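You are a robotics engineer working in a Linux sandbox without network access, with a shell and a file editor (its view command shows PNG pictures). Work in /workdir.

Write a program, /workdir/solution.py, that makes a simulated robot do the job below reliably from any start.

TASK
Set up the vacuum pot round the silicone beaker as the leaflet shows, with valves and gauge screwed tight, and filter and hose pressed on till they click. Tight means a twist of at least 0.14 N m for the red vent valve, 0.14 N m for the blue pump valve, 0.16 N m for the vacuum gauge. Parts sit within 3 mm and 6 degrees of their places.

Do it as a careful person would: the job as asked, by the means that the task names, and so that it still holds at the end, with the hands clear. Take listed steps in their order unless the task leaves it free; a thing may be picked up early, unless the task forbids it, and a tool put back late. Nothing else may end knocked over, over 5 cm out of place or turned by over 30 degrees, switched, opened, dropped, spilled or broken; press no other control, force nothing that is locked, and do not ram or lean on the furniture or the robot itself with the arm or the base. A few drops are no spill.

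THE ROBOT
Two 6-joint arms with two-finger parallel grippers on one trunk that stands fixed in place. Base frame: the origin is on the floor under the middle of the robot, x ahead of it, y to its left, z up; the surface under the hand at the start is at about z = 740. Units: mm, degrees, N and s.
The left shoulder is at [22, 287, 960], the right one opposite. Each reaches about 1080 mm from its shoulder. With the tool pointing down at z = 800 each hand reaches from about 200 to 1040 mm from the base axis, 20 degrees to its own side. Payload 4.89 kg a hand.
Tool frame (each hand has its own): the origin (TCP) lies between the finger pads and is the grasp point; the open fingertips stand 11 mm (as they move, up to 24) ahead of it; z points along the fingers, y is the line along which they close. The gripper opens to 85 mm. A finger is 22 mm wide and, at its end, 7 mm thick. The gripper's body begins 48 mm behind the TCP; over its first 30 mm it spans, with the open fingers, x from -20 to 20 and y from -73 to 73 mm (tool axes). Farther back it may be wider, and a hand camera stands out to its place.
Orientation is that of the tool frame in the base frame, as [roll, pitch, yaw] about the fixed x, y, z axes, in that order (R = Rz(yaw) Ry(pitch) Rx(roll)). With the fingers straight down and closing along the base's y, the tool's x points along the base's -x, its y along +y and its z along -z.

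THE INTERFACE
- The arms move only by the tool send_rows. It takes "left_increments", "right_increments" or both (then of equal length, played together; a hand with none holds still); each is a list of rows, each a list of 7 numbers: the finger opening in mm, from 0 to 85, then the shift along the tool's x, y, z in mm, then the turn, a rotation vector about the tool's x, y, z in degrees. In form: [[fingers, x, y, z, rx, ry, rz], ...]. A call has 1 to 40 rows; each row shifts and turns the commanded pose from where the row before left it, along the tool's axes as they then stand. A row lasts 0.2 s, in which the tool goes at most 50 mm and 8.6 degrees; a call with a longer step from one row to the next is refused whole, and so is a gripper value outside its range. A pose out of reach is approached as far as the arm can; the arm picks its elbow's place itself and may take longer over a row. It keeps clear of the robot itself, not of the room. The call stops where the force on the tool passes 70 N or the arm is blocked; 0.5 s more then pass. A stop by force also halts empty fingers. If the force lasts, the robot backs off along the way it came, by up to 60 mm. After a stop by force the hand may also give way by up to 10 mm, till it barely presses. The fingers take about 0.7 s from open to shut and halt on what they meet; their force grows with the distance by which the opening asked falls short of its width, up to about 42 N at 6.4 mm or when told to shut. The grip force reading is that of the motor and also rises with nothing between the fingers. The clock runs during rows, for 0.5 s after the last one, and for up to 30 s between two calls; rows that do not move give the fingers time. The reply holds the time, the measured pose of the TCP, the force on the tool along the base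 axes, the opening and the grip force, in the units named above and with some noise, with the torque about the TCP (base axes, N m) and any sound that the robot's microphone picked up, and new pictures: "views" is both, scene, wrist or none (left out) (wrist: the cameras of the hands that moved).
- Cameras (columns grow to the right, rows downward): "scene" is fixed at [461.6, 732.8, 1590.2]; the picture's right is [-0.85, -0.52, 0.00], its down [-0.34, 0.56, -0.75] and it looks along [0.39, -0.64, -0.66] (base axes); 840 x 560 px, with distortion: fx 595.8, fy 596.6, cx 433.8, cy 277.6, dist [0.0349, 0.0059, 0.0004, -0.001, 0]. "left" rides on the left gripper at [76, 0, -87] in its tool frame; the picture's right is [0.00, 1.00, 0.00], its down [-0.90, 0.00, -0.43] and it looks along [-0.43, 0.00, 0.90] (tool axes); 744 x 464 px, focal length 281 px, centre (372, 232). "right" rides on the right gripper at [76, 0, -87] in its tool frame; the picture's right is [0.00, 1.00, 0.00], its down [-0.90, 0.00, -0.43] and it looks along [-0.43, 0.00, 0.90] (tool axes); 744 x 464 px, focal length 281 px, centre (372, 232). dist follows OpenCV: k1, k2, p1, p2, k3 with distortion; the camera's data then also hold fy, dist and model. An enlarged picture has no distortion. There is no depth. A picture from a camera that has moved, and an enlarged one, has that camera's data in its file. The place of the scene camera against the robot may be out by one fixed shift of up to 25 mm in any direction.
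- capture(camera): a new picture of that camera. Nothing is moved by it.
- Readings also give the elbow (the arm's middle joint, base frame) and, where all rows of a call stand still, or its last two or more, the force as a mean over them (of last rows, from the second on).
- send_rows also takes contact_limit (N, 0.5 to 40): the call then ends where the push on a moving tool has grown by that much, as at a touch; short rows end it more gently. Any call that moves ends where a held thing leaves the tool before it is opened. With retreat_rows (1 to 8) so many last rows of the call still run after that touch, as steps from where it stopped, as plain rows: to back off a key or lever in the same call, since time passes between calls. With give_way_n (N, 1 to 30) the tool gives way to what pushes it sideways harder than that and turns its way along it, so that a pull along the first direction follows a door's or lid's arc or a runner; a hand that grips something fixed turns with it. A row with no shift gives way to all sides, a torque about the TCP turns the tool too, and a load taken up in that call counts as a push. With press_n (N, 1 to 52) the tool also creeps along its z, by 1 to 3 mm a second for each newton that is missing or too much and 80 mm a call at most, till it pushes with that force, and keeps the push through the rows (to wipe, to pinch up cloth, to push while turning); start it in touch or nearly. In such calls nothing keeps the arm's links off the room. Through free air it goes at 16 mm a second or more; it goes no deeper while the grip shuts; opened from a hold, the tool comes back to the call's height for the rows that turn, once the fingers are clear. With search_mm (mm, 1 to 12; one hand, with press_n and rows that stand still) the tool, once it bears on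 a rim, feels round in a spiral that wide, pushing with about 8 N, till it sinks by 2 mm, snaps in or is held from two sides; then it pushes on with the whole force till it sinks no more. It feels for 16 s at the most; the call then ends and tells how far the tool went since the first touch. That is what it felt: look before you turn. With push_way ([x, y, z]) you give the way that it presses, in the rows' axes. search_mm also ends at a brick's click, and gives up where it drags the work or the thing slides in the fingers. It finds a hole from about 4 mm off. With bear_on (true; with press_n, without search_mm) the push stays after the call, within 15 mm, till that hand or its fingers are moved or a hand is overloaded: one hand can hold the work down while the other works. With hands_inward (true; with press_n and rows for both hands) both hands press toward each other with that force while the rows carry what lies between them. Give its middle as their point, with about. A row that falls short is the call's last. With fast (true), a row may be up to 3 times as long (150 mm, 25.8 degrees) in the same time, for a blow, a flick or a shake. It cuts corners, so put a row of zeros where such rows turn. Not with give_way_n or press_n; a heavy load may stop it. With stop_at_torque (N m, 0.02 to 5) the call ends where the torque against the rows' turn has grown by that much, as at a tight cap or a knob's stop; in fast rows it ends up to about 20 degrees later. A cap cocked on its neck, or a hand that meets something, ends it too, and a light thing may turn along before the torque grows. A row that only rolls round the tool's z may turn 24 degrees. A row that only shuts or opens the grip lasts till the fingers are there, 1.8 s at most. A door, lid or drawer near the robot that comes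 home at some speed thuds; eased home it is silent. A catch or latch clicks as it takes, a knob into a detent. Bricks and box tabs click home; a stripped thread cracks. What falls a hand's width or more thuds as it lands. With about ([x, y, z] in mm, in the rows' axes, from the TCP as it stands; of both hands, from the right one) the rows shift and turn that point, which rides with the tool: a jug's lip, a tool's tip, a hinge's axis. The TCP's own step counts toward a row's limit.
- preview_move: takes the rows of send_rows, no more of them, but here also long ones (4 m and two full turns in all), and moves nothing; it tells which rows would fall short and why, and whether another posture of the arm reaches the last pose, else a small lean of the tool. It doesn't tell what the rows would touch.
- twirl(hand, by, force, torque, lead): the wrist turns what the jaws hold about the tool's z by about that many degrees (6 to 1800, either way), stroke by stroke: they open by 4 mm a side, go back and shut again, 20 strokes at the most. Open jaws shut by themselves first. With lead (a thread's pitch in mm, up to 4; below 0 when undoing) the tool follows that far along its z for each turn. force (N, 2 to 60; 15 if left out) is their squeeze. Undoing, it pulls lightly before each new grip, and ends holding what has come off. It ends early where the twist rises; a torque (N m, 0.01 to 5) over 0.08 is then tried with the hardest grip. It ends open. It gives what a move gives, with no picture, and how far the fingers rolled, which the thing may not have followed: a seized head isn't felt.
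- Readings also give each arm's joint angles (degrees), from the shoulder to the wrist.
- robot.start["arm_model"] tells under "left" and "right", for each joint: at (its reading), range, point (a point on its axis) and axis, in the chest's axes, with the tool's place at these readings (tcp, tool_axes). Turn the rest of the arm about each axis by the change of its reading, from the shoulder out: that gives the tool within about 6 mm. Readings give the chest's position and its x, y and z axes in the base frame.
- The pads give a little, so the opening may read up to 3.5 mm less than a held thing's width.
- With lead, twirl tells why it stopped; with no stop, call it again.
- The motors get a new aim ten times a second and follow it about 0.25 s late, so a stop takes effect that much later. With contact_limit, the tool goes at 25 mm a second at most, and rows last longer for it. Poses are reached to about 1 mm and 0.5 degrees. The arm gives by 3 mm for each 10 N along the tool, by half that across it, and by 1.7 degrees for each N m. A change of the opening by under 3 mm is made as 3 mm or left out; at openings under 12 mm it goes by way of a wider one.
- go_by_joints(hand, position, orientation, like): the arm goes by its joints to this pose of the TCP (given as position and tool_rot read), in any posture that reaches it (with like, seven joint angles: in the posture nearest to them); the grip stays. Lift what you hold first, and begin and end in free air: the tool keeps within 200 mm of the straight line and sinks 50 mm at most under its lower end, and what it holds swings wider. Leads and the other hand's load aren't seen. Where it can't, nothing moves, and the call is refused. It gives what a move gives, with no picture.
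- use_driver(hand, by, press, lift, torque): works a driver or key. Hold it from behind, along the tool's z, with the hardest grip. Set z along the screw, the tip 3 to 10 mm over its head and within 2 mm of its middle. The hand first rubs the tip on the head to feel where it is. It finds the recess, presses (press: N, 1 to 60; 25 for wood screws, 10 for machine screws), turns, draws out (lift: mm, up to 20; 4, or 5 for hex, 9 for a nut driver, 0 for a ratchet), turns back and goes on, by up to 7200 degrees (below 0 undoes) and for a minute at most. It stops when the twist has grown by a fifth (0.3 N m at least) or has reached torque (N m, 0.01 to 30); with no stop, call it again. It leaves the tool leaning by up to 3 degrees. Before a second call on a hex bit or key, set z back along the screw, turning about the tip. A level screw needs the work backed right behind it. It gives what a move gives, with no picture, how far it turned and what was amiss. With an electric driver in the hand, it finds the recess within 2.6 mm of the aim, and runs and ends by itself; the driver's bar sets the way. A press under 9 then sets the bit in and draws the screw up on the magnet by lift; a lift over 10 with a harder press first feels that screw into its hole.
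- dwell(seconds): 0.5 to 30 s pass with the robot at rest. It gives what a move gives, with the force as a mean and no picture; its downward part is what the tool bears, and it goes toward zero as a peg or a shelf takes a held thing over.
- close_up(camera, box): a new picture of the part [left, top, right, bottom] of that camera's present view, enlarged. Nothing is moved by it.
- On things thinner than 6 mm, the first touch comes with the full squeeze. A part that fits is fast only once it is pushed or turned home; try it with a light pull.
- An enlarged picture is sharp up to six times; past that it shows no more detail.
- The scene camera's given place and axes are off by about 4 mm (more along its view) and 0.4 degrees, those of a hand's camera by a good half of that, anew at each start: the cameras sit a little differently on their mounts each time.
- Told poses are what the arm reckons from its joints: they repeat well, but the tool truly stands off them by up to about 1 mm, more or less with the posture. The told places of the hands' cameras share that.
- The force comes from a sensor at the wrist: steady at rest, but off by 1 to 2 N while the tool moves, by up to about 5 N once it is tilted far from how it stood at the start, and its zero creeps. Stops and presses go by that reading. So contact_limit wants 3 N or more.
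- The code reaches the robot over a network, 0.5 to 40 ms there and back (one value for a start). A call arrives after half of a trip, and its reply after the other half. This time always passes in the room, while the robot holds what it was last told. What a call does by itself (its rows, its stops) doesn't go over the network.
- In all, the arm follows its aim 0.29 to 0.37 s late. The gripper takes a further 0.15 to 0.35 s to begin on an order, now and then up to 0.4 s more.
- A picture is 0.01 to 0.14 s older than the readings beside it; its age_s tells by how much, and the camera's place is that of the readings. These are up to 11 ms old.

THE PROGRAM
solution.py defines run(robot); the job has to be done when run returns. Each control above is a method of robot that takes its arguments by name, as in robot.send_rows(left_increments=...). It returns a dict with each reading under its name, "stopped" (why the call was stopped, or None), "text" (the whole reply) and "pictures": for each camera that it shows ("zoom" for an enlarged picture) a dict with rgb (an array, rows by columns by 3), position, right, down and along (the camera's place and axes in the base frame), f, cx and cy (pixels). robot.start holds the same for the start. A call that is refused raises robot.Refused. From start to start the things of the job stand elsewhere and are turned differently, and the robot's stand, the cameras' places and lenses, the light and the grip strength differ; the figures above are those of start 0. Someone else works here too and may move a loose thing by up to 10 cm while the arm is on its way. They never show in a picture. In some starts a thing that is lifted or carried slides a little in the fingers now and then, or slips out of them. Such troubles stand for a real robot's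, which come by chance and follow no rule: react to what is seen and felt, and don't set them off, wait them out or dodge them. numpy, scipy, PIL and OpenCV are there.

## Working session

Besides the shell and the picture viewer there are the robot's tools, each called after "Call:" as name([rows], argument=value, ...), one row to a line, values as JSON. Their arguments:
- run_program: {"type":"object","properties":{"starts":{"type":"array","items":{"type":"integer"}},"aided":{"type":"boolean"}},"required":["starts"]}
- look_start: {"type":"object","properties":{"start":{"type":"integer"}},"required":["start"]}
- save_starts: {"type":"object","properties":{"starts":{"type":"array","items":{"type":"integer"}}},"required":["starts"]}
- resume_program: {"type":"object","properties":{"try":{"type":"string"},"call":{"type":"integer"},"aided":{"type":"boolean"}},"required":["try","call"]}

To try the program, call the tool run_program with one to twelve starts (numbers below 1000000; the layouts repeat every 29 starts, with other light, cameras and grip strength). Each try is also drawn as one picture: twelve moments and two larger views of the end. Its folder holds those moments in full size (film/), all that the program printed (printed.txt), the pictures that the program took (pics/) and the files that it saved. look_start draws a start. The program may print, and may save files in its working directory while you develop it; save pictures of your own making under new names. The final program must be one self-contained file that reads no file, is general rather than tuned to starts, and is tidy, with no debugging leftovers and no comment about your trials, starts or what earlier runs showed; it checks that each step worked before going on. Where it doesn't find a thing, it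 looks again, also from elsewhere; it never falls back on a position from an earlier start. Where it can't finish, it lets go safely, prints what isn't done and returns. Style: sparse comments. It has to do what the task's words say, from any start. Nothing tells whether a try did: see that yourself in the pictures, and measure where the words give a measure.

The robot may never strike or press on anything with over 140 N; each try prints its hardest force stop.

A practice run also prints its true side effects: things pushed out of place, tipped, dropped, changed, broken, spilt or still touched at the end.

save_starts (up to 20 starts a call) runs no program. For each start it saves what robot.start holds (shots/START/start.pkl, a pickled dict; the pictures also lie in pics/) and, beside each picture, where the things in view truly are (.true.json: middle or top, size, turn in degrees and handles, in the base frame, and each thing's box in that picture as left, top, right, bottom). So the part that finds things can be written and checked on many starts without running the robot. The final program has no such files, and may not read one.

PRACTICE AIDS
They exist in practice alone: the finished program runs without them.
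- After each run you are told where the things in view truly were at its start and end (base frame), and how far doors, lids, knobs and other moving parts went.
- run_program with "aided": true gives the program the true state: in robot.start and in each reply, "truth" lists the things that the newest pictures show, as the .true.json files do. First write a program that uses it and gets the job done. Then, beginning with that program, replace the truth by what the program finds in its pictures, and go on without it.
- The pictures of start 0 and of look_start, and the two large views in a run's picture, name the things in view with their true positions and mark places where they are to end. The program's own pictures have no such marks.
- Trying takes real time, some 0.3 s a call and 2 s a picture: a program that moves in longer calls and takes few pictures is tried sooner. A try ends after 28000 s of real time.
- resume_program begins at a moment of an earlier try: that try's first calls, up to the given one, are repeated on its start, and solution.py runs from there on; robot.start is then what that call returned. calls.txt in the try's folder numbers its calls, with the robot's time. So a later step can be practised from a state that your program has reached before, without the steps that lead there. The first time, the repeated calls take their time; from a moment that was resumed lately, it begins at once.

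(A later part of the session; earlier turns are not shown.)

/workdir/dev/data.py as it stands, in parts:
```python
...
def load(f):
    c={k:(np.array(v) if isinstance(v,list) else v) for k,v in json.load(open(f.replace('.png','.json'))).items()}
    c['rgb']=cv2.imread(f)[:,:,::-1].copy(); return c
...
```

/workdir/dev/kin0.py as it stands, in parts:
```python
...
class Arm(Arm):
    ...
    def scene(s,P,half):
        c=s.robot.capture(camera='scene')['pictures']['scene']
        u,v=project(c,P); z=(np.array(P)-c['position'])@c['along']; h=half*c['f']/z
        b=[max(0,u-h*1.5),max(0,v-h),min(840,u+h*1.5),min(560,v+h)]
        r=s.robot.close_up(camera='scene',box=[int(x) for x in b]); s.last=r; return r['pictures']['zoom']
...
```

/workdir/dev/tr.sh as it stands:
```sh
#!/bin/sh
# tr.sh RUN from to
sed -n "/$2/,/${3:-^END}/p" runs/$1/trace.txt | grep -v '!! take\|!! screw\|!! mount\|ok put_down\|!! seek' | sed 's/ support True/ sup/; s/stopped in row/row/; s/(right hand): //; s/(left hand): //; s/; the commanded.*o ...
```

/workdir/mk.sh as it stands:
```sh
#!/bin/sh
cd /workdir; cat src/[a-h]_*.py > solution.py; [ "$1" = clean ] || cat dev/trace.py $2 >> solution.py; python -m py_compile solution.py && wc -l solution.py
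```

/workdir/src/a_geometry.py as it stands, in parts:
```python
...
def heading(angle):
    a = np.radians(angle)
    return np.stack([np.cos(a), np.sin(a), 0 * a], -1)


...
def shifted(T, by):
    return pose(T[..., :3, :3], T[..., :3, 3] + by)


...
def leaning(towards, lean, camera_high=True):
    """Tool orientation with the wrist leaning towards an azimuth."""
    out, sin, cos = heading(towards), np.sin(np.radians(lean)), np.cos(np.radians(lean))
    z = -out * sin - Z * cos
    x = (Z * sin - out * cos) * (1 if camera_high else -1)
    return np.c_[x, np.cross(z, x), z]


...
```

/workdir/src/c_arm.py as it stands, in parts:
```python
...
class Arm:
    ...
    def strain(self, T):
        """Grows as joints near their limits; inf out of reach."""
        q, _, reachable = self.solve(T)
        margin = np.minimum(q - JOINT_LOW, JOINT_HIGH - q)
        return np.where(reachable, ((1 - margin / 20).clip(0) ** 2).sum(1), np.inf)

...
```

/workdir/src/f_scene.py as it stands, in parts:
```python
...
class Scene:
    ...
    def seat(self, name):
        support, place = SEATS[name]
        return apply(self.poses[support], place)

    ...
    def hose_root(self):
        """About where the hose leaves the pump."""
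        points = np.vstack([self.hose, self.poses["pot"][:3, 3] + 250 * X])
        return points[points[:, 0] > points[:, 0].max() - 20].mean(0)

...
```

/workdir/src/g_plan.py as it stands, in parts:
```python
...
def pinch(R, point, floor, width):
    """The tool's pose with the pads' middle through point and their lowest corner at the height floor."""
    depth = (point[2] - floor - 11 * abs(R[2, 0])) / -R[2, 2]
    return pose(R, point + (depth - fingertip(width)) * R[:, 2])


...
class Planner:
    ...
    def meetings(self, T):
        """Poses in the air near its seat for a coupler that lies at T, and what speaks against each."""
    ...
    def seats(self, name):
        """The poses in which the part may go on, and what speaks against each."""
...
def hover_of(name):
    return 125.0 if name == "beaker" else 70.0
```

```bash
cd /workdir; export OMP_NUM_THREADS=1; python - <<'E'
import sys; sys.path.insert(0,'dev'); from ed import sub
sub('g','''    for towards, lean in product((0, 180), (0, 15)):
        for floor in np.arange(17, 26, 1.5):
            tool = pinch(leaning(towards, lean), 29 * Z, floor, hold.width)
''','''    for towards, lean in product((0, 180), (0, 12, -12, 24, -24)):
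        for floor in np.arange(17, 26 - abs(lean) / 8, 1.5):
            tool = pinch(leaning(towards, lean), 29 * Z, floor, hold.width)
''')
sub('g','''(floor - 17) / 6 + lean / 15 + towards / 200)''','''(floor - 17) / 6 + abs(lean) / 20 + towards / 200)''')
sub('g','''        seat, root = scene.seat("coupler"), scene.hose_root()
        far, way, up, yaw, rise = np.array(list(product((140, 220), range(0, 360, 30), (-30, 50), range(-160, 161, 20), range(0, 91, 18)))).T
        points = seat + far[:, None] * heading(way) + up[:, None] * Z
''','''        lid, root = scene.poses["lid"][:3, 3], scene.hose_root()
        far, way, up, yaw, rise = np.array(list(product((190, 260), range(0, 360, 24), (40, 110), range(-160, 161, 20), range(0, 91, 18)))).T
        points = lid + far[:, None] * heading(way) + up[:, None] * Z
''')
sub('g','''Poses in the air near its seat for''','''Poses in the air beside the pot for''')
sub('g','''        meetings, costs = self.meetings(T)
''','''        (meetings, costs), (seats, seat_costs) = self.meetings(T), self.seats("coupler")
''')
sub('g','''                total = costs + 2 + pick.cost + grasp.cost + (pick.grasp.tool[2, 0] < -0.1)
''','''                total = costs + 2 + pick.cost + grasp.cost + (pick.grasp.tool[2, 0] < -0.1)
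                onward = (seat_costs + taker.strain(shifted(seats @ grasp.tool, hover_of("coupler") * Z))).min()
''')
sub('g','''                ways += [(total[i], pick, grasp, meetings[i]) for i in np.argsort(total)[:12]]
        for cost, pick, grasp, M in sorted(ways, key=lambda way: way[0])[:100]:''','''                ways += [(total[i] + onward, total[i], pick, grasp, meetings[i]) for i in np.argsort(total)[:12]]
        for least, cost, pick, grasp, M in sorted(ways, key=lambda way: way[0])[:150]:''')
sub('g','''            if cost > chosen.cost - 1:''','''            if least > chosen.cost - 1:''')
sub('g','''                seats, seat_costs = self.seats("coupler")
''','')
E
./mk.sh; grep "128\|130\|133\|135\|136\|137" /tmp/list.txt | xargs -P2 -L1 sh -c 'python dev/t_plan.py $0 $1 $2 2>&1 | tail -n +2 | sed "s/^/$0 /; s/Hold(\(at=[0-9.]*\).*)/\1/" | cut -c1-250'
```

```text
2192 solution.py
046_start130 coupler 90 7s right cost 4.8 True at=10.3 30@-131 66@-71 [ 705.96 -111.71 1024.63] 54
046_start130    HANDOVER at [ 705.96 -111.71 1024.63] barb 21 axis 109 taker cost 0.2 54@21 seat barb -0 winding -48 from [580.43  -7.07 886.22] q [[-3. 38. 66. 62. 33. 44.]] [[ 17.  31.  89. 159.  50.  54.]]
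046_start128 coupler 90 8s right cost 8.5 True at=10.3 45@9 63@109 [ 710.96  -80.12 1024.31] 72
046_start128    HANDOVER at [ 710.96  -80.12 1024.31] barb 18 axis 109 taker cost 1.1 73@30 seat barb -0 winding -118 from [943.28 -79.35 886.64] q [[  -0.   37.   67.   71.   33. -127.]] [[ 14.  36. 100. 202.  47.  68.]]
046_start133 coupler 90 5s right cost 9.1 True at=6.300000000000001 18@99 34@-61 [ 639.84  -95.7  1025.31] 72
046_start133    HANDOVER at [ 639.84  -95.7  1025.31] barb 31 axis 122 taker cost 0.5 72@31 seat barb -7 winding 163 from [874.39 -61.36 886.16] q [[ 8. 33. 61. 70. 65. 60.]] [[ 18.  31. 110. 208.  52.  73.]]
046_start135 coupler 90 8s right cost 5.1 True at=10.3 30@-152 66@-72 [ 684.44 -101.2  1024.5 ] 54
046_start135    HANDOVER at [ 684.44 -101.2  1024.5 ] barb 22 axis 108 taker cost 0.2 54@22 seat barb -4 winding -102 from [ 891.36 -178.45  885.55] q [[-3. 34. 72. 67. 32. 46.]] [[ 16.  28.  93. 160.  48.  56.]]
046_start137 coupler 90 1s right cost 8.8 True at=6.300000000000001 18@165 40@104 [ 753.62 -162.37 1023.26] 36
046_start137    HANDOVER at [ 753.62 -162.37 1023.26] barb 17 axis 108 taker cost 1.4 43@32 seat barb -3 winding 59 from [950.81 -78.41 887.14] q [[  -4.   30.   73.   98.   50. -107.]] [[ 30.  37.  72. 152.  86.  56.]]
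046_start136 coupler 90 7s right cost 5.8 True at=10.3 30@-136 48@-76 [ 760.07 -155.99 1094.  ] 72
046_start136    HANDOVER at [ 760.07 -155.99 1094.  ] barb 13 axis 104 taker cost 1.4 74@37 seat barb 8 winding -61 from [ 699.06 -150.3   887.2 ] q [[-4. 36. 53. 70. 45. 64.]] [[ 22.  39.  84. 195.  62.  71.]]
```

```bash
cd /workdir; ./mk.sh; rm -rf /tmp/src_048; cp -r src /tmp/src_048
```

```text
2192 solution.py
```

Call:
run_program(starts=[215,216,217,220,222,224,225,227,228,229,230,231], aided=true)

```text
start 215: the program ran to its end; ended at 1221 s after 620 calls; force stops 0; side effects: none; picture: runs/048_start215/film.png
truly, at the start (base frame, mm): vacuum pot middle [807.0, 85.0, 929.0], turned 91.0 degrees; silicone beaker middle [661.0, -118.0, 918.0], turned 179.0 degrees; rubber gasket middle [940.0, 320.0, 887.0], turned -90.0 degrees; acrylic lid middle [696.0, 366.0, 899.0], turned -60.0 degrees; red vent valve middle [635.0, -211.0, 891.0], turned -160.0 degrees; blue pump valve middle [661.0, 21.0, 891.0], turned 121.0 degrees; vacuum gauge middle [755.0, -156.0, 897.0], turned -170.0 degrees; air filter middle [927.0, -163.0, 887.0], turned 70.0 degrees; blue hose coupler middle [962.0, -83.0, 888.0], turned 97.0 degrees
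truly, at the end (base frame, mm): vacuum pot middle [807.0, 85.0, 929.0], turned 91.0 degrees; silicone beaker middle [808.0, 84.0, 926.0], turned 179.0 degrees; rubber gasket middle [808.0, 85.0, 982.0], turned -90.0 degrees; acrylic lid middle [808.0, 86.0, 1005.0], turned -88.0 degrees; red vent valve middle [806.0, 146.0, 1029.0], turned -169.0 degrees; blue pump valve middle [810.0, 26.0, 1029.0], turned 176.0 degrees; vacuum gauge middle [808.0, 86.0, 1038.0], turned -163.0 degrees; air filter middle [806.0, 146.0, 1059.0], turned 102.0 degrees; blue hose coupler middle [807.0, 30.0, 1059.0], turned 30.0 degrees
gasket: the gasket has moved
filter: the filter now lies where it is easier to take
coupler: the coupler has left the fingers
coupler: the coupler now lies where it is easier to take
coupler: the right arm stopped: stopped in row 6 (right hand): the held thing left the tool; the commanded pose is now the measured one

start 216: the program ran to its end; ended at 1004 s after 475 calls; force stops 0; side effects: none; picture: runs/048_start216/film.png
truly, at the start (base frame, mm): vacuum pot middle [724.0, 61.0, 929.0], turned -89.0 degrees; silicone beaker middle [630.0, -121.0, 918.0], turned -165.0 degrees; rubber gasket middle [876.0, 363.0, 887.0], turned -83.0 degrees; acrylic lid middle [649.0, 302.0, 899.0], turned 87.0 degrees; red vent valve middle [724.0, -183.0, 891.0], turned -43.0 degrees; blue pump valve middle [568.0, 148.0, 891.0], turned 22.0 degrees; vacuum gauge middle [923.0, -190.0, 897.0], turned 137.0 degrees; air filter middle [559.0, -186.0, 887.0], turned -20.0 degrees; blue hose coupler middle [618.0, -199.0, 888.0], turned -21.0 degrees; gauge block middle [805.0, -120.0, 885.0], turned -90.0 degrees; long mould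 wall middle [756.0, -380.0, 777.0], turned 0.0 degrees; notched mould wall middle [756.0, -430.0, 777.0], turned 0.0 degrees; bark pattern middle [616.0, -490.0, 749.0], turned -84.0 degrees; long mould wall middle [756.0, -480.0, 777.0], turned 0.0 degrees; blue vacuum hose middle [822.0, -37.0, 888.0]
truly, at the end (base frame, mm): vacuum pot middle [724.0, 61.0, 929.0], turned -89.0 degrees; silicone beaker middle [725.0, 61.0, 926.0], turned -165.0 degrees; rubber gasket middle [725.0, 62.0, 982.0], turned -80.0 degrees; acrylic lid middle [725.0, 62.0, 1005.0], turned -88.0 degrees; red vent valve middle [722.0, 122.0, 1029.0], turned -99.0 degrees; blue pump valve middle [727.0, 2.0, 1029.0], turned 66.0 degrees; vacuum gauge middle [725.0, 62.0, 1038.0], turned 148.0 degrees; air filter middle [722.0, 122.0, 1059.0], turned 180.0 degrees; blue hose coupler middle [562.0, -5.0, 892.0], turned -101.0 degrees
blue valve: the blue valve has moved
coupler: the grip on the coupler has the wrong width
coupler: something is in the fingers' way
coupler: something is in the fingers' way
coupler: something is in the fingers' way
coupler: the coupler has moved
coupler: the second grip on the coupler has the wrong width
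coupler: something is in the fingers' way
Stopped, as something is in the fingers' way. Not done: coupler.

start 217: the program ran to its end; ended at 1083 s after 498 calls; force stops 0; side effects: none; picture: runs/048_start217/film.png
truly, at the start (base frame, mm): vacuum pot middle [725.0, 80.0, 929.0], turned -90.0 degrees; silicone beaker middle [709.0, -118.0, 918.0], turned -6.0 degrees; rubber gasket middle [890.0, 320.0, 887.0], turned -90.0 degrees; acrylic lid middle [663.0, 350.0, 899.0], turned 1.0 degrees; red vent valve middle [557.0, -168.0, 891.0], turned 120.0 degrees; blue pump valve middle [555.0, -221.0, 891.0], turned -36.0 degrees; vacuum gauge middle [899.0, -94.0, 897.0], turned 164.0 degrees; air filter middle [709.0, -194.0, 887.0], turned -113.0 degrees; blue hose coupler middle [597.0, 4.0, 887.0], turned -41.0 degrees; gauge block middle [805.0, -120.0, 885.0], turned -90.0 degrees
truly, at the end (base frame, mm): vacuum pot middle [725.0, 80.0, 929.0], turned -90.0 degrees; silicone beaker middle [725.0, 80.0, 926.0], turned -5.0 degrees; rubber gasket middle [725.0, 81.0, 982.0], turned -90.0 degrees; acrylic lid middle [724.0, 81.0, 1005.0], turned -92.0 degrees; red vent valve middle [726.0, 141.0, 1029.0], turned -155.0 degrees; blue pump valve middle [723.0, 21.0, 1029.0], turned 64.0 degrees; vacuum gauge middle [724.0, 81.0, 1038.0], turned 177.0 degrees; air filter middle [726.0, 141.0, 1059.0], turned 166.0 degrees; blue hose coupler middle [728.0, 23.0, 1059.0], turned -69.0 degrees
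lid: the left arm stopped: stopped in row 5 (left hand): the held thing left the tool; the commanded pose is now the measured one
gauge: the gauge has left the fingers

start 220: the program ran to its end; ended at 981 s after 457 calls; force stops 0; side effects: none; picture: runs/048_start220/film.png
truly, at the start (base frame, mm): vacuum pot middle [736.0, 67.0, 929.0], turned -95.0 degrees; silicone beaker middle [598.0, -140.0, 918.0], turned -132.0 degrees; rubber gasket middle [888.0, 336.0, 887.0], turned -90.0 degrees; acrylic lid middle [648.0, 367.0, 899.0], turned -154.0 degrees; red vent valve middle [797.0, -236.0, 891.0], turned -59.0 degrees; blue pump valve middle [598.0, 121.0, 891.0], turned -143.0 degrees; vacuum gauge middle [881.0, -203.0, 897.0], turned -104.0 degrees; air filter middle [680.0, -121.0, 887.0], turned -45.0 degrees; blue hose coupler middle [873.0, -79.0, 888.0], turned 9.0 degrees
truly, at the end (base frame, mm): vacuum pot middle [736.0, 67.0, 929.0], turned -95.0 degrees; silicone beaker middle [736.0, 67.0, 926.0], turned -133.0 degrees; rubber gasket middle [736.0, 68.0, 982.0], turned -91.0 degrees; acrylic lid middle [736.0, 68.0, 1005.0], turned -95.0 degrees; red vent valve middle [742.0, 128.0, 1029.0], turned -96.0 degrees; blue pump valve middle [730.0, 8.0, 1029.0], turned 177.0 degrees; vacuum gauge middle [736.0, 68.0, 1038.0], turned -94.0 degrees; air filter middle [742.0, 128.0, 1059.0], turned 164.0 degrees; blue hose coupler middle [735.0, 8.0, 1059.0], turned -96.0 degrees
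blue valve: the blue valve now lies where it is easier to take
blue valve: the blue valve has moved

start 222: the program ran to its end; ended at 982 s after 474 calls; force stops 0; side effects: none; picture: runs/048_start222/film.png
truly, at the start (base frame, mm): vacuum pot middle [705.0, 84.0, 929.0], turned -93.0 degrees; silicone beaker middle [649.0, -98.0, 918.0], turned -41.0 degrees; rubber gasket middle [890.0, 320.0, 887.0], turned -90.0 degrees; acrylic lid middle [652.0, 403.0, 899.0], turned -35.0 degrees; red vent valve middle [795.0, -210.0, 891.0], turned 105.0 degrees; blue pump valve middle [739.0, -130.0, 891.0], turned 97.0 degrees; vacuum gauge middle [594.0, -200.0, 897.0], turned 124.0 degrees; air filter middle [666.0, -193.0, 887.0], turned 7.0 degrees; blue hose coupler middle [909.0, -175.0, 886.0], turned -61.0 degrees; gauge block middle [805.0, -120.0, 885.0], turned -90.0 degrees
truly, at the end (base frame, mm): vacuum pot middle [705.0, 84.0, 929.0], turned -93.0 degrees; silicone beaker middle [705.0, 85.0, 926.0], turned -41.0 degrees; rubber gasket middle [705.0, 84.0, 982.0], turned -88.0 degrees; acrylic lid middle [706.0, 84.0, 1005.0], turned -91.0 degrees; red vent valve middle [707.0, 143.0, 1029.0], turned -175.0 degrees; blue pump valve middle [704.0, 24.0, 1029.0], turned -178.0 degrees; vacuum gauge middle [706.0, 84.0, 1038.0], turned 130.0 degrees; air filter middle [707.0, 143.0, 1059.0], turned 179.0 degrees; blue hose coupler middle [709.0, 26.0, 1059.0], turned -58.0 degrees
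gauge: the gauge has left the fingers

start 224: the program ran to its end; ended at 971 s after 448 calls; force stops 0; side effects: none; picture: runs/048_start224/film.png
truly, at the start (base frame, mm): vacuum pot middle [775.0, 30.0, 929.0], turned -90.0 degrees; silicone beaker middle [634.0, -18.0, 918.0], turned -86.0 degrees; rubber gasket middle [927.0, 286.0, 887.0], turned -90.0 degrees; acrylic lid middle [718.0, 272.0, 899.0], turned -176.0 degrees; red vent valve middle [791.0, -218.0, 891.0], turned -83.0 degrees; blue pump valve middle [634.0, 58.0, 891.0], turned 27.0 degrees; vacuum gauge middle [640.0, -92.0, 897.0], turned 174.0 degrees; air filter middle [718.0, -202.0, 887.0], turned -4.0 degrees; blue hose coupler middle [935.0, -69.0, 887.0], turned -102.0 degrees
truly, at the end (base frame, mm): vacuum pot middle [775.0, 30.0, 929.0], turned -90.0 degrees; silicone beaker middle [776.0, 30.0, 926.0], turned -86.0 degrees; rubber gasket middle [774.0, 28.0, 982.0], turned -91.0 degrees; acrylic lid middle [774.0, 29.0, 1005.0], turned 85.0 degrees; red vent valve middle [769.0, -30.0, 1029.0], turned -120.0 degrees; blue pump valve middle [779.0, 89.0, 1029.0], turned -73.0 degrees; vacuum gauge middle [774.0, 29.0, 1038.0], turned -178.0 degrees; air filter middle [769.0, -30.0, 1059.0], turned -108.0 degrees; blue hose coupler middle [838.0, 71.0, 1012.0], turned 32.0 degrees
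lid: the lid has left the fingers
coupler: the coupler doesn't show as it should in the fingers
coupler: no clear way for the left arm
coupler: no clear way for the left arm
coupler: no clear way for the left arm
coupler: no clear way for the left arm
coupler: no clear way for the left arm
coupler: no clear way for the left arm
Stopped, as no clear way for the left arm. Not done: coupler.

start 225: the program ran to its end; ended at 1048 s after 489 calls; force stops 0; side effects: none; picture: runs/048_start225/film.png
truly, at the start (base frame, mm): vacuum pot middle [715.0, 24.0, 929.0], turned -90.0 degrees; silicone beaker middle [790.0, -290.0, 918.0], turned -19.0 degrees; rubber gasket middle [890.0, 270.0, 887.0], turned -90.0 degrees; acrylic lid middle [667.0, 413.0, 899.0], turned -9.0 degrees; red vent valve middle [576.0, -51.0, 891.0], turned 177.0 degrees; blue pump valve middle [669.0, -171.0, 891.0], turned -35.0 degrees; vacuum gauge middle [743.0, -172.0, 897.0], turned -108.0 degrees; air filter middle [839.0, -54.0, 887.0], turned -128.0 degrees; blue hose coupler middle [598.0, -186.0, 887.0], turned 19.0 degrees
truly, at the end (base frame, mm): vacuum pot middle [724.0, 14.0, 929.0], turned -100.0 degrees; silicone beaker middle [724.0, 13.0, 926.0], turned -29.0 degrees; rubber gasket middle [724.0, 14.0, 982.0], turned -102.0 degrees; acrylic lid middle [726.0, 15.0, 1005.0], turned -102.0 degrees; red vent valve middle [738.0, 74.0, 1029.0], turned 52.0 degrees; blue pump valve middle [713.0, -44.0, 1029.0], turned -134.0 degrees; vacuum gauge middle [726.0, 15.0, 1038.0], turned -114.0 degrees; air filter middle [738.0, 74.0, 1059.0], turned 173.0 degrees; blue hose coupler middle [707.0, -46.0, 1060.0], turned 114.0 degrees
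lid: the left arm stopped: stopped in row 1 (left hand): the held thing left the tool; the commanded pose is now the measured one
coupler: the grip on the coupler has the wrong width
coupler: the right arm stopped: stopped in row 3 (right hand): the held thing left the tool; the commanded pose is now the measured one
coupler: what the coupler sits on doesn't show
coupler: what the coupler sits on doesn't show
coupler: what the coupler sits on doesn't show
coupler: what the coupler sits on doesn't show
coupler: what the coupler sits on doesn't show
Stopped, as what the coupler sits on doesn't show. Not done: coupler.

start 227: the program ran to its end; ended at 905 s after 438 calls; force stops 0; side effects: none; picture: runs/048_start227/film.png
truly, at the start (base frame, mm): vacuum pot middle [697.0, 100.0, 929.0], turned -1.0 degrees; silicone beaker middle [673.0, -131.0, 918.0], turned -26.0 degrees; rubber gasket middle [882.0, 317.0, 887.0], turned -87.0 degrees; acrylic lid middle [659.0, 350.0, 899.0], turned -92.0 degrees; red vent valve middle [832.0, -202.0, 891.0], turned 1.0 degrees; blue pump valve middle [954.0, -78.0, 891.0], turned -144.0 degrees; vacuum gauge middle [885.0, -174.0, 897.0], turned -88.0 degrees; air filter middle [742.0, -32.0, 887.0], turned -120.0 degrees; blue hose coupler middle [762.0, -201.0, 887.0], turned -53.0 degrees; gauge block middle [805.0, -120.0, 885.0], turned -90.0 degrees
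truly, at the end (base frame, mm): vacuum pot middle [697.0, 100.0, 929.0], turned -1.0 degrees; silicone beaker middle [697.0, 100.0, 926.0], turned -26.0 degrees; rubber gasket middle [698.0, 100.0, 982.0], turned -91.0 degrees; acrylic lid middle [699.0, 100.0, 1005.0], turned -1.0 degrees; red vent valve middle [639.0, 101.0, 1029.0], turned 114.0 degrees; blue pump valve middle [759.0, 98.0, 1029.0], turned -145.0 degrees; vacuum gauge middle [699.0, 100.0, 1038.0], turned -80.0 degrees; air filter middle [639.0, 101.0, 1059.0], turned -179.0 degrees; blue hose coupler middle [765.0, 97.0, 1059.0], turned -97.0 degrees
blue valve: the blue valve now lies where it is easier to take
coupler: the coupler is gone from its place

start 228: the program ran to its end; ended at 1172 s after 587 calls; force stops 0; side effects: none; picture: runs/048_start228/film.png
truly, at the start (base frame, mm): vacuum pot middle [794.0, 27.0, 929.0], turned -86.0 degrees; silicone beaker middle [665.0, -166.0, 918.0], turned -100.0 degrees; rubber gasket middle [940.0, 270.0, 887.0], turned -90.0 degrees; acrylic lid middle [708.0, 340.0, 899.0], turned -100.0 degrees; red vent valve middle [954.0, -227.0, 891.0], turned -63.0 degrees; blue pump valve middle [646.0, 67.0, 891.0], turned 97.0 degrees; vacuum gauge middle [654.0, -75.0, 897.0], turned 84.0 degrees; air filter middle [839.0, -262.0, 887.0], turned -31.0 degrees; blue hose coupler middle [642.0, -246.0, 887.0], turned 165.0 degrees
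truly, at the end (base frame, mm): vacuum pot middle [794.0, 27.0, 929.0], turned -86.0 degrees; silicone beaker middle [795.0, 28.0, 926.0], turned -101.0 degrees; rubber gasket middle [795.0, 26.0, 982.0], turned -90.0 degrees; acrylic lid middle [795.0, 27.0, 1005.0], turned -86.0 degrees; red vent valve middle [791.0, 87.0, 1029.0], turned -81.0 degrees; blue pump valve middle [799.0, -33.0, 1029.0], turned -29.0 degrees; vacuum gauge middle [795.0, 27.0, 1038.0], turned 95.0 degrees; air filter middle [791.0, 87.0, 1059.0], turned -179.0 degrees; blue hose coupler middle [804.0, -32.0, 1059.0], turned -86.0 degrees
blue valve: no clear way for the left arm
blue valve: the blue valve now lies where it is easier to take
blue valve: the blue valve has moved

start 229: the program ran to its end; ended at 994 s after 465 calls; force stops 0; side effects: none; picture: runs/048_start229/film.png
truly, at the start (base frame, mm): vacuum pot middle [780.0, 27.0, 929.0], turned -91.0 degrees; silicone beaker middle [636.0, -40.0, 918.0], turned 163.0 degrees; rubber gasket middle [936.0, 299.0, 887.0], turned -92.0 degrees; acrylic lid middle [702.0, 309.0, 899.0], turned -86.0 degrees; red vent valve middle [609.0, -280.0, 891.0], turned 40.0 degrees; blue pump valve middle [743.0, -144.0, 891.0], turned 38.0 degrees; vacuum gauge middle [769.0, -229.0, 897.0], turned -166.0 degrees; air filter middle [625.0, -142.0, 887.0], turned 105.0 degrees; blue hose coupler middle [961.0, -48.0, 887.0], turned -46.0 degrees
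truly, at the end (base frame, mm): vacuum pot middle [780.0, 27.0, 929.0], turned -91.0 degrees; silicone beaker middle [780.0, 28.0, 926.0], turned 163.0 degrees; rubber gasket middle [780.0, 28.0, 982.0], turned -94.0 degrees; acrylic lid middle [779.0, 29.0, 1005.0], turned -94.0 degrees; red vent valve middle [783.0, 89.0, 1029.0], turned -71.0 degrees; blue pump valve middle [775.0, -31.0, 1029.0], turned -67.0 degrees; vacuum gauge middle [779.0, 29.0, 1038.0], turned -159.0 degrees; air filter middle [783.0, 89.0, 1059.0], turned 158.0 degrees; blue hose coupler middle [779.0, -28.0, 1059.0], turned -46.0 degrees
coupler: the right arm stopped: stopped in row 7 (right hand): the held thing left the tool; the commanded pose is now the measured one
coupler: the coupler has left the fingers
coupler: the right arm stopped: stopped in row 8 (right hand): the held thing left the tool; the commanded pose is now the measured one

start 230: the program ran to its end; ended at 967 s after 457 calls; force stops 0; side effects: none; picture: runs/048_start230/film.png
truly, at the start (base frame, mm): vacuum pot middle [725.0, 130.0, 929.0], turned -90.0 degrees; silicone beaker middle [566.0, 258.0, 918.0], turned -65.0 degrees; rubber gasket middle [877.0, 374.0, 887.0], turned -87.0 degrees; acrylic lid middle [624.0, 434.0, 899.0], turned 120.0 degrees; red vent valve middle [594.0, 69.0, 891.0], turned -127.0 degrees; blue pump valve middle [645.0, -173.0, 891.0], turned 169.0 degrees; vacuum gauge middle [738.0, -28.0, 897.0], turned -1.0 degrees; air filter middle [621.0, -77.0, 887.0], turned 38.0 degrees; blue hose coupler middle [736.0, -102.0, 887.0], turned 70.0 degrees
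truly, at the end (base frame, mm): vacuum pot middle [725.0, 130.0, 929.0], turned -90.0 degrees; silicone beaker middle [726.0, 131.0, 926.0], turned -64.0 degrees; rubber gasket middle [726.0, 130.0, 982.0], turned -89.0 degrees; acrylic lid middle [725.0, 130.0, 1005.0], turned -90.0 degrees; red vent valve middle [725.0, 190.0, 1029.0], turned 162.0 degrees; blue pump valve middle [725.0, 70.0, 1029.0], turned -103.0 degrees; vacuum gauge middle [725.0, 130.0, 1038.0], turned 6.0 degrees; air filter middle [725.0, 190.0, 1059.0], turned 146.0 degrees; blue hose coupler middle [730.0, 70.0, 1059.0], turned -90.0 degrees
red valve: the red valve now lies where it is easier to take
red valve: the red valve has moved

start 231: the program ran to its end; ended at 1133 s after 515 calls; force stops 0; side effects: none; picture: runs/048_start231/film.png
truly, at the start (base frame, mm): vacuum pot middle [726.0, 23.0, 929.0], turned -92.0 degrees; silicone beaker middle [657.0, -166.0, 918.0], turned -91.0 degrees; rubber gasket middle [872.0, 329.0, 887.0], turned -91.0 degrees; acrylic lid middle [658.0, 314.0, 899.0], turned 178.0 degrees; red vent valve middle [583.0, -136.0, 891.0], turned -142.0 degrees; blue pump valve middle [590.0, 4.0, 891.0], turned 138.0 degrees; vacuum gauge middle [681.0, -255.0, 897.0], turned -154.0 degrees; air filter middle [788.0, -266.0, 887.0], turned -13.0 degrees; blue hose coupler middle [858.0, -259.0, 887.0], turned -164.0 degrees
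truly, at the end (base frame, mm): vacuum pot middle [726.0, 23.0, 929.0], turned -92.0 degrees; silicone beaker middle [726.0, 24.0, 926.0], turned -91.0 degrees; rubber gasket middle [726.0, 23.0, 982.0], turned -90.0 degrees; acrylic lid middle [726.0, 23.0, 1005.0], turned -92.0 degrees; red vent valve middle [728.0, 83.0, 1029.0], turned 107.0 degrees; blue pump valve middle [724.0, -37.0, 1029.0], turned -152.0 degrees; vacuum gauge middle [726.0, 23.0, 1038.0], turned -144.0 degrees; air filter middle [728.0, 83.0, 1059.0], turned -178.0 degrees; blue hose coupler middle [729.0, -38.0, 1059.0], turned -96.0 degrees; long mould wall middle [756.0, -530.0, 777.0], turned 0.0 degrees
gasket: the gasket has left the fingers
red valve: the pot is gone from its place
blue valve: the blue valve now lies where it is easier to take
```

```bash
cd /workdir; for s in 216 224 225; do echo "== $s"; dev/tr.sh 048_start$s "DONE filter" zzzz | cut -c1-190 | head -48; done
```

```text
== 216
[385 803] DONE filter cpu 101
[385 803] PLAN coupler right 1.3 w 18.7 32 pick lean 45 tw -111 lo place lean 45 tw -85 hi yaw 2
[388 808] locate 0.57 0.57 by [-0.2 1.7 -0.1] coupler [ 623.9 -199. 886.9] yaw -111 tilt 90.2 TRUE [618, -199] 876.0 y-21 t90
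[393 822] !! put_on the grip on the coupler has the wrong width
[396 829] ok review None
[396 829] PLAN coupler right 4.3 w 18.7 32 pick lean 45 tw -106 lo place lean 45 tw -72 hi yaw 2
[401 838] locate 0.52 0.52 0.33 0.37 0.25 by [0.8 2.3 0.1] coupler [ 629.5 -198.9 886.8] yaw -105 tilt 89.8 TRUE [624, -200] 877.0 y-39 t92
[402 843] > right ['row 17 touch'] F [-1.9 1.8 2.3] w 32.5
[403 844] !! reach something is in the fingers' way
[403 844] !! put_on something is in the fingers' way
[406 851] ok review None
[406 851] PLAN coupler right 3.3 w 18.7 32 pick lean 15 tw -104 lo place lean 74 tw -66 hi yaw 2
[413 859] locate 0.50 0.50 0.38 0.32 0.36 0.27 0.33 0.29 0.18 0.20 0.16 by [1. 0.2 0.1] coupler [ 628.9 -198.8 886.8] yaw -105 tilt 89.7 TRUE [624, -198] 876.0 y165 t90
[414 864] > right ['row 17 touch'] F [-1.2 0.5 1.7] w 32.5
[415 866] !! reach something is in the fingers' way
[415 866] !! put_on something is in the fingers' way
[418 871] ok review None
[418 871] PLAN coupler right 6.2 w 18.7 32 pick lean 15 tw -106 lo place lean 74 tw -66 hi yaw 2
[424 883] locate 0.50 0.49 0.39 0.32 0.33 0.31 0.24 0.31 by [ 1.4 -0.3 0.1] coupler [ 629.5 -199. 886.7] yaw -107 tilt 89.4 TRUE [624, -198] 875.0 y163 t90
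[425 888] > right ['row 17 touch'] F [-1. 1.2 1.8] w 32.5
[426 890] !! reach something is in the fingers' way
[426 890] !! put_on something is in the fingers' way
[429 896] ok review None
[429 896] HANDOVER at [ 630.2 -102.6 1024.9] barb 17 taker lean 76 tw 126 lo 1.6 seat barb 2
[429 896] PLAN coupler right 6.1 w 18.7 32 pick lean 30 tw 75 hi place lean 48 tw -65 hi yaw 17
[434 907] !! locate the coupler has moved
[434 907] !! put_on the coupler has moved
[434 907] HANDOVER at [ 705.3 -127. 1024.9] barb 24 taker lean 54 tw 114 lo 0.2 seat barb 2
[434 907] PLAN coupler right 4.9 w 18.7 32 pick lean 30 tw 74 hi place lean 66 tw -66 hi yaw 24
[437 914] locate 0.57 0.57 by [ 0.7 -0.6 0.2] coupler [ 630.1 -200.7 887.1] yaw -107 tilt 90.5 TRUE [625, -199] 875.0 y164 t90
[441 921] took 0.47 shown 0.46 [-0. 0. -0.] 0.0 w 17.5 coupler [ 629.7 -200.8 887.1] yaw -106 tilt 90.5 TRUE [625, -201] 899.0 y147 t84 F [-0.4 -0.4 -0.8]
[444 930] held 0.62 [ 1. -0.5 0.6] 0.2 coupler [ 698.6 -113.8 1025.5] yaw 114 tilt 54.0 TRUE [702, -111] 1013.0 y-33 t47
[451 949] !! hand_over the second grip on the coupler has the wrong width
[451 949] !! put_on the second grip on the coupler has the wrong width
[457 963] held 0.55 [ 0.8 -0.1 0.4] 0.0 coupler [ 630.2 -200.6 917.1] yaw -106 tilt 90.4 TRUE [626, -200] 901.0 y163 t90
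 [ -93.6 -186. -146.7]
[464 973] > right ['heard: thud'] F [ 0.3 -0.2 -0.6] w 31.5
[468 979] ok review None
[468 979] PLAN coupler right 2.7 w 18.7 32 pick lean 45 tw 165 hi place lean 45 tw -90 lo yaw 2
[471 990] locate 0.57 0.58 by [0.4 0.1 1. ] coupler [564.7 1.2 888. ] yaw 165 tilt 90.0 TRUE [565, 6] 875.0 y-101 t89
[472 994] > right ['row 17 touch'] F [-1.7 0. 1.7] w 32.9
[473 995] !! reach something is in the fingers' way
[473 995] !! put_on something is in the fingers' way
[475 1004] END cpu 131
== 224
[409 875] DONE filter cpu 229
[409 875] HANDOVER at [ 757.3 -158.4 1023.7] barb 37 taker lean 38 tw 147 lo 1.4 seat barb -4
[409 875] PLAN coupler right 9.5 w 18.7 25.7 pick lean 18 tw -159 hi place lean 40 tw -68 lo yaw 37
[413 891] locate 0.63 0.63 by [0.5 0.3 0. ] coupler [934.3 -75.3 887.1] yaw 168 tilt 90.2 TRUE [935, -69] 878.0 y-102 t90
[417 898] took 0.48 shown 0.48 [-0. -0. -0.] 0.0 w 18.5 coupler [934.4 -74.7 887.1] yaw 166 tilt 90.2 TRUE [935, -69] 907.0 y82 t90 F [ 0.5 1.1 -2. ]
[420 905] held 0.46 [-1.2 -0. -0.3] 0.0 coupler [ 751.7 -150.8 1023.2] yaw 128 tilt 35.9 TRUE [755, -147] 1017.0 y-48 t44
[429 926] held 0.37 [ 0. -0.1 0.2] 0.0 coupler [ 752.6 -150.4 1022.5] yaw 128 tilt 35.7 TRUE [755, -148] 1015.0 y-41 t37
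[429 926] ok hand_over None
[434 940] !! see_held the coupler doesn't show as it should in the fingers
[434 940] !! put_on the coupler doesn't show as it should in the fingers
[435 941] !! put_down no clear way for the left arm
[436 942] !! put_down no clear way for the left arm
[437 944] !! put_down no clear way for the left arm
[438 945] !! put_down no clear way for the left arm
[439 947] !! put_down no clear way for the left arm
[440 948] > left ['left hand out of reach, approached as far as the arm can: row 2 (row 2: joint 3 at its end (1 is at the should'] F [ 1.7 -1.2 -1.2] w 18.5
[440 948] !! put_down no clear way for the left arm
[441 949] > left ['left hand out of reach, approached as far as the arm can: row 2 (row 2: joint 3 at its end (1 is at the should'] F [ 1.6 -1. -1.6] w 18.5
[441 949] !! put_down no clear way for the left arm
[448 971] END cpu 232
== 225
[405 901] DONE filter cpu 344
[405 901] PLAN coupler right 7.4 w 18.7 32 pick lean 45 tw -68 lo place lean 45 tw -53 hi yaw 32
[419 912] locate 0.50 0.50 0.32 0.47 0.38 0.31 0.30 0.31 0.23 0.33 0.32 0.27 0.33 0.33 0.29 0.31 0.31 0.25 0.31 0.32 0.21 0.28 0.27 0.23 0.23 0.26 0.20 0.24 0.20 0.15 0.1
[424 927] !! put_on the grip on the coupler has the wrong width
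[428 935] ok review None
[428 935] PLAN coupler right 4.0 w 18.7 32 pick lean 45 tw -44 hi place lean 46 tw -153 lo yaw 122
[431 941] locate 0.71 0.71 by [-0.2 0. 0.1] coupler [ 598.9 -170.7 887.4] yaw -44 tilt 90.7 TRUE [597, -175] 873.0 y-127 t92
[435 948] took 0.66 shown 0.63 [0. 0.1 0. ] 0.1 w 18.8 coupler [ 598.5 -170.4 887.4] yaw -43 tilt 90.6 TRUE [596, -174] 903.0 y-133 t90 F [-1.3 0.2 -2.1]
[436 949] > right ['row 3 the held thing left the tool] F [-1.8 0.3 -1.1] w 0.0
[436 949] !! put_on the right arm stopped: row 3 the held thing left the tool; the commanded pose is now the measured one
[440 952] ok seek None
[443 955] ok review None
[443 955] PLAN coupler right 3.3 w 18.7 32 pick lean 45 tw -48 lo place lean 44 tw 114 hi yaw 17
[446 964] locate 0.59 0.59 by [-2.2 0.8 -0.4] coupler [ 594.6 -164.8 886.4] yaw -44 tilt 88.9 TRUE [594, -171] 871.0 y-147 t84
[450 972] took 0.50 shown 0.51 [-0.1 -0.1 -0.1] 0.0 w 18.8 coupler [ 594.4 -164.9 886.4] yaw -46 tilt 88.9 TRUE [594, -170] 900.0 y-149 t83 F [-1.6 0.4 -2.1]
[453 980] held 0.47 [-2.2 -0.2 -1.6] 0.2 SLID coupler [ 716.7 -34.3 1111.2] yaw 17 tilt 0.2 TRUE [713, -38] 1114.0 y134 t5
[453 980] sup 0.67 0.41 by [-0.9 -0.6 0.6] seat [ 715.7 -37.4 1042.8] blue valve [ 715.7 -37.4 1003.1] yaw -1 TRUE [715, -37] 1002.0 y-120 t0
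[457 985] held 0.49 [ 0.8 -0.1 0.6] 0.1 coupler [ 715.5 -37.2 1066.3] yaw 17 tilt 0.2 TRUE [712, -41] 1069.0 y134 t5
[457 985] sup 0.60 0.55 by [-0.5 1.4 -0.3] seat [ 715.2 -36. 1042.5] blue valve [ 715.2 -36. 1002.8] yaw 0 TRUE [715, -37] 1002.0 y-120 t0
 [ 6.4 1.1 11. ] [ 0.5 -0.1 6.6]
[463 997] > right ['row 7 touch'] F [ 0.5 3.7 -1.1] w 18.8
[465 1002] pushed False [ 0.2 0.3 -2.7] F [-1. 2.9 14.7]
[468 1007] STROKE coupler right 1 lean 0 tw -0 hi
[471 1014] support False 0.25 by [0. 0. 0.] seat [ 715.2 -36. 1042.5] blue valve [ 715.2 -36. 1002.8] yaw 0 TRUE [713, -44] 1002.0 y-134 t0
[471 1014] !! press what the coupler sits on doesn't show
[471 1014] STROKE coupler left 1 lean 0 tw -0 hi
[476 1024] support False 0.25 by [0. 0. 0.] seat [ 715.2 -36. 1042.5] blue valve [ 715.2 -36. 1002.8] yaw 0 TRUE [713, -44] 1002.0 y-134 t0
[476 1024] !! press what the coupler sits on doesn't show
[476 1024] STROKE coupler left 1 lean 0 tw -0 hi
[479 1027] support False 0.24 by [0. 0. 0.] seat [ 715.2 -36. 1042.5] blue valve [ 715.2 -36. 1002.8] yaw 0 TRUE [713, -44] 1002.0 y-134 t0
[479 1027] !! press what the coupler sits on doesn't show
[479 1027] STROKE coupler right 1 lean 0 tw -0 hi
[484 1038] support False 0.29 by [0. 0. 0.] seat [ 715.2 -36. 1042.5] blue valve [ 715.2 -36. 1002.8] yaw 0 TRUE [713, -44] 1002.0 y-134 t0
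[484 1038] !! press what the coupler sits on doesn't show
[484 1038] STROKE coupler right 1 lean 12 tw -88 hi
[487 1044] support False 0.29 by [0. 0. 0.] seat [ 715.2 -36. 1042.5] blue valve [ 715.2 -36. 1002.8] yaw 0 TRUE [713, -44] 1002.0 y-134 t0
[487 1044] !! press what the coupler sits on doesn't show
[489 1048] END cpu 366
```

```bash
cd /workdir; export OMP_NUM_THREADS=1; cat dev/pics.py; python - <<'E'
import pickle
for s in (216,224,225): print(s,[m['call'] for m in pickle.load(open('/workdir/runs/048_start%d/views.pkl'%s,'rb')) if m['call']>384])
E
sed -n '/^38[6-9] \|^39[0-3] \|^40[0-3] \|^44[5-9] \|^45[01] /p' runs/048_start216/rows.txt | cut -c1-190
```

```text
from lib import *
ims=[]; d=None
for a in sys.argv[2:]:
    if ':' in a: d,a=a.split(':')
    im=load(pic_of(d,int(a)))['rgb']; cv2.putText(im,f'{d}:{a}',(5,20),0,.7,(255,255,0),2); ims.append(im)
c=int(sys.argv[1]); k=min(1,1500/744/c); sheet([cv2.resize(i,None,fx=k,fy=k,interpolation=cv2.INTER_AREA) for i in ims],c)
216 [388, 396, 399, 400, 401, 406, 409, 410, 411, 412, 413, 418, 421, 422, 423, 424, 429, 432, 433, 434, 437, 440, 444, 457, 467, 468, 471]
224 [385, 388, 394, 398, 413, 416, 420, 429, 434]
225 [386, 390, 394, 408, 409, 410, 411, 412, 413, 414, 415, 416, 417, 418, 419, 427, 428, 431, 434, 439, 440, 443, 446, 449, 453, 457, 471, 476, 479, 484, 487]
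386 r 12 g32 [ 259.3 -264.2  -49.2  -49.5    0.2  -48.2] | [ 610.9 -236.4  940.4] [ 179.7   45.  -111.2] F [-3.   0.4 -0.9] T [0.05, -0.34, -0.3] w 31.8 0.0
387 r 2 g32 [0. 0. 0. 0. 0. 0.] | [ 610.7 -236.3  940.5] [ 179.8   45.  -111.2] F [-2.1  0.5 -1.3] T [0.07, -0.28, -0.21] w 31.8 0.0
389 r 17 g32 [-0.5  1.  51.   0.   0.  -0.2] | [ 622.3 -202.   905.3] [ 179.7   45.  -111.2] F [-1.6 -0.1 -0.7] T [0.1, -0.18, -0.17] w 31.8 0.0
390 r 1 g0 [0. 0. 0. 0. 0. 0.] | [ 622.6 -202.6  905.7] [ 179.8   44.9 -111.2] F [-2.7  0.8  1.5] T [0.02, -0.28, -0.27] w 21.3 31.7
391 r 1 g32 [0. 0. 0. 0. 0. 0.] | [ 622.7 -202.5  904.9] [ 179.8   44.9 -111.2] F [-2.3  0.9 -1.5] T [0.03, -0.29, -0.24] w 32.5 0.1
392 r 5 g32 [  0.   0. -50.   0.   0.   0.] | [ 610.5 -235.   940.4] [ 179.8   45.  -111.3] F [-2.1  0.4 -1.9] T [0.12, -0.28, -0.22] w 32.5 0.0
393 r 2 g32 [0. 0. 0. 0. 0. 0.] | [ 609.7 -235.2  940.3] [ 179.8   44.9 -111.2] F [-2.1  0.2 -1. ] T [0.07, -0.24, -0.22] w 32.5 0.1
402 r 17 g32 [-1.7  0.2 51.3 -0.8 -0.1 -0.3] | [ 627.3 -205.9  910.8] [ 179.9   45.4 -105.8] F [-1.9  1.8  2.3] T [0.09, -0.21, -0.26] w 32.5 0.1
403 r 4 g32 [  0.    0.  -36.4   0.    0.    0. ] | [ 619.7 -231.7  935.4] [-179.9   45.3 -105.7] F [-1.7  1.  -1.9] T [0.07, -0.21, -0.19] w 32.5 0.0
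445 l 13 g34 [ 357.7 -194.8  337.7   38.8    5.6   68. ] | [ 652.7  -13.5 1116.5] [-126.     1.4 -156.5] F [ 3.6  3.7 -1.5] T [-0.48, 0.21, -0.55] w 34.3 0.1
446 l 2 g34 [0. 0. 0. 0. 0. 0.] | [ 652.6  -13.4 1116.6] [-125.9    1.4 -156.5] F [ 3.7  3.6 -1.8] T [-0.5, 0.21, -0.56] w 34.3 0.0
447 l 32 g34 [ -0.3   0.4 110.2  -0.1   0.1  -0.1] | [ 689.3  -94.6 1051.2] [-125.9    1.4 -156.5] F [ 4.1  3.7 -1.1] T [-0.41, 0.26, -0.61] w 34.3 0.1
448 l 1 g0 [0. 0. 0. 0. 0. 0.] | [ 691.6  -93.4 1050.8] [-126.2    0.9 -155.7] F [10.2  4.5 -2.1] T [-0.38, 0.29, -0.2] w 22.0 31.9
449 l 1 g34 [0. 0. 0. 0. 0. 0.] | [ 693.6  -93.6 1051.1] [-126.4    0.4 -154.8] F [ 4.1  4.3 -0.9] T [-0.45, 0.26, -0.62] w 33.6 0.0
450 l 10 g34 [   0.    0. -110.    0.    0.    0.] | [ 653.   -13.7 1116.2] [-125.9    0.9 -156.3] F [ 3.8  3.1 -1.4] T [-0.39, 0.21, -0.55] w 33.6 0.1
451 r 2 g0 [0. 0. 0. 0. 0. 0.] | [ 709.3 -137.6 1043.5] [-174.6  -66.5  110. ] F [-2.8 -0.9 -0.9] T [0.08, -0.13, -0.33] w 17.5 31.4
```

```bash
cd /workdir; export OMP_NUM_THREADS=1; rm -f v/a.png; python dev/pics.py 3 048_start216:388 399 437 440 444 471 048_start225:408 431 457
```

```text
(no output)
```

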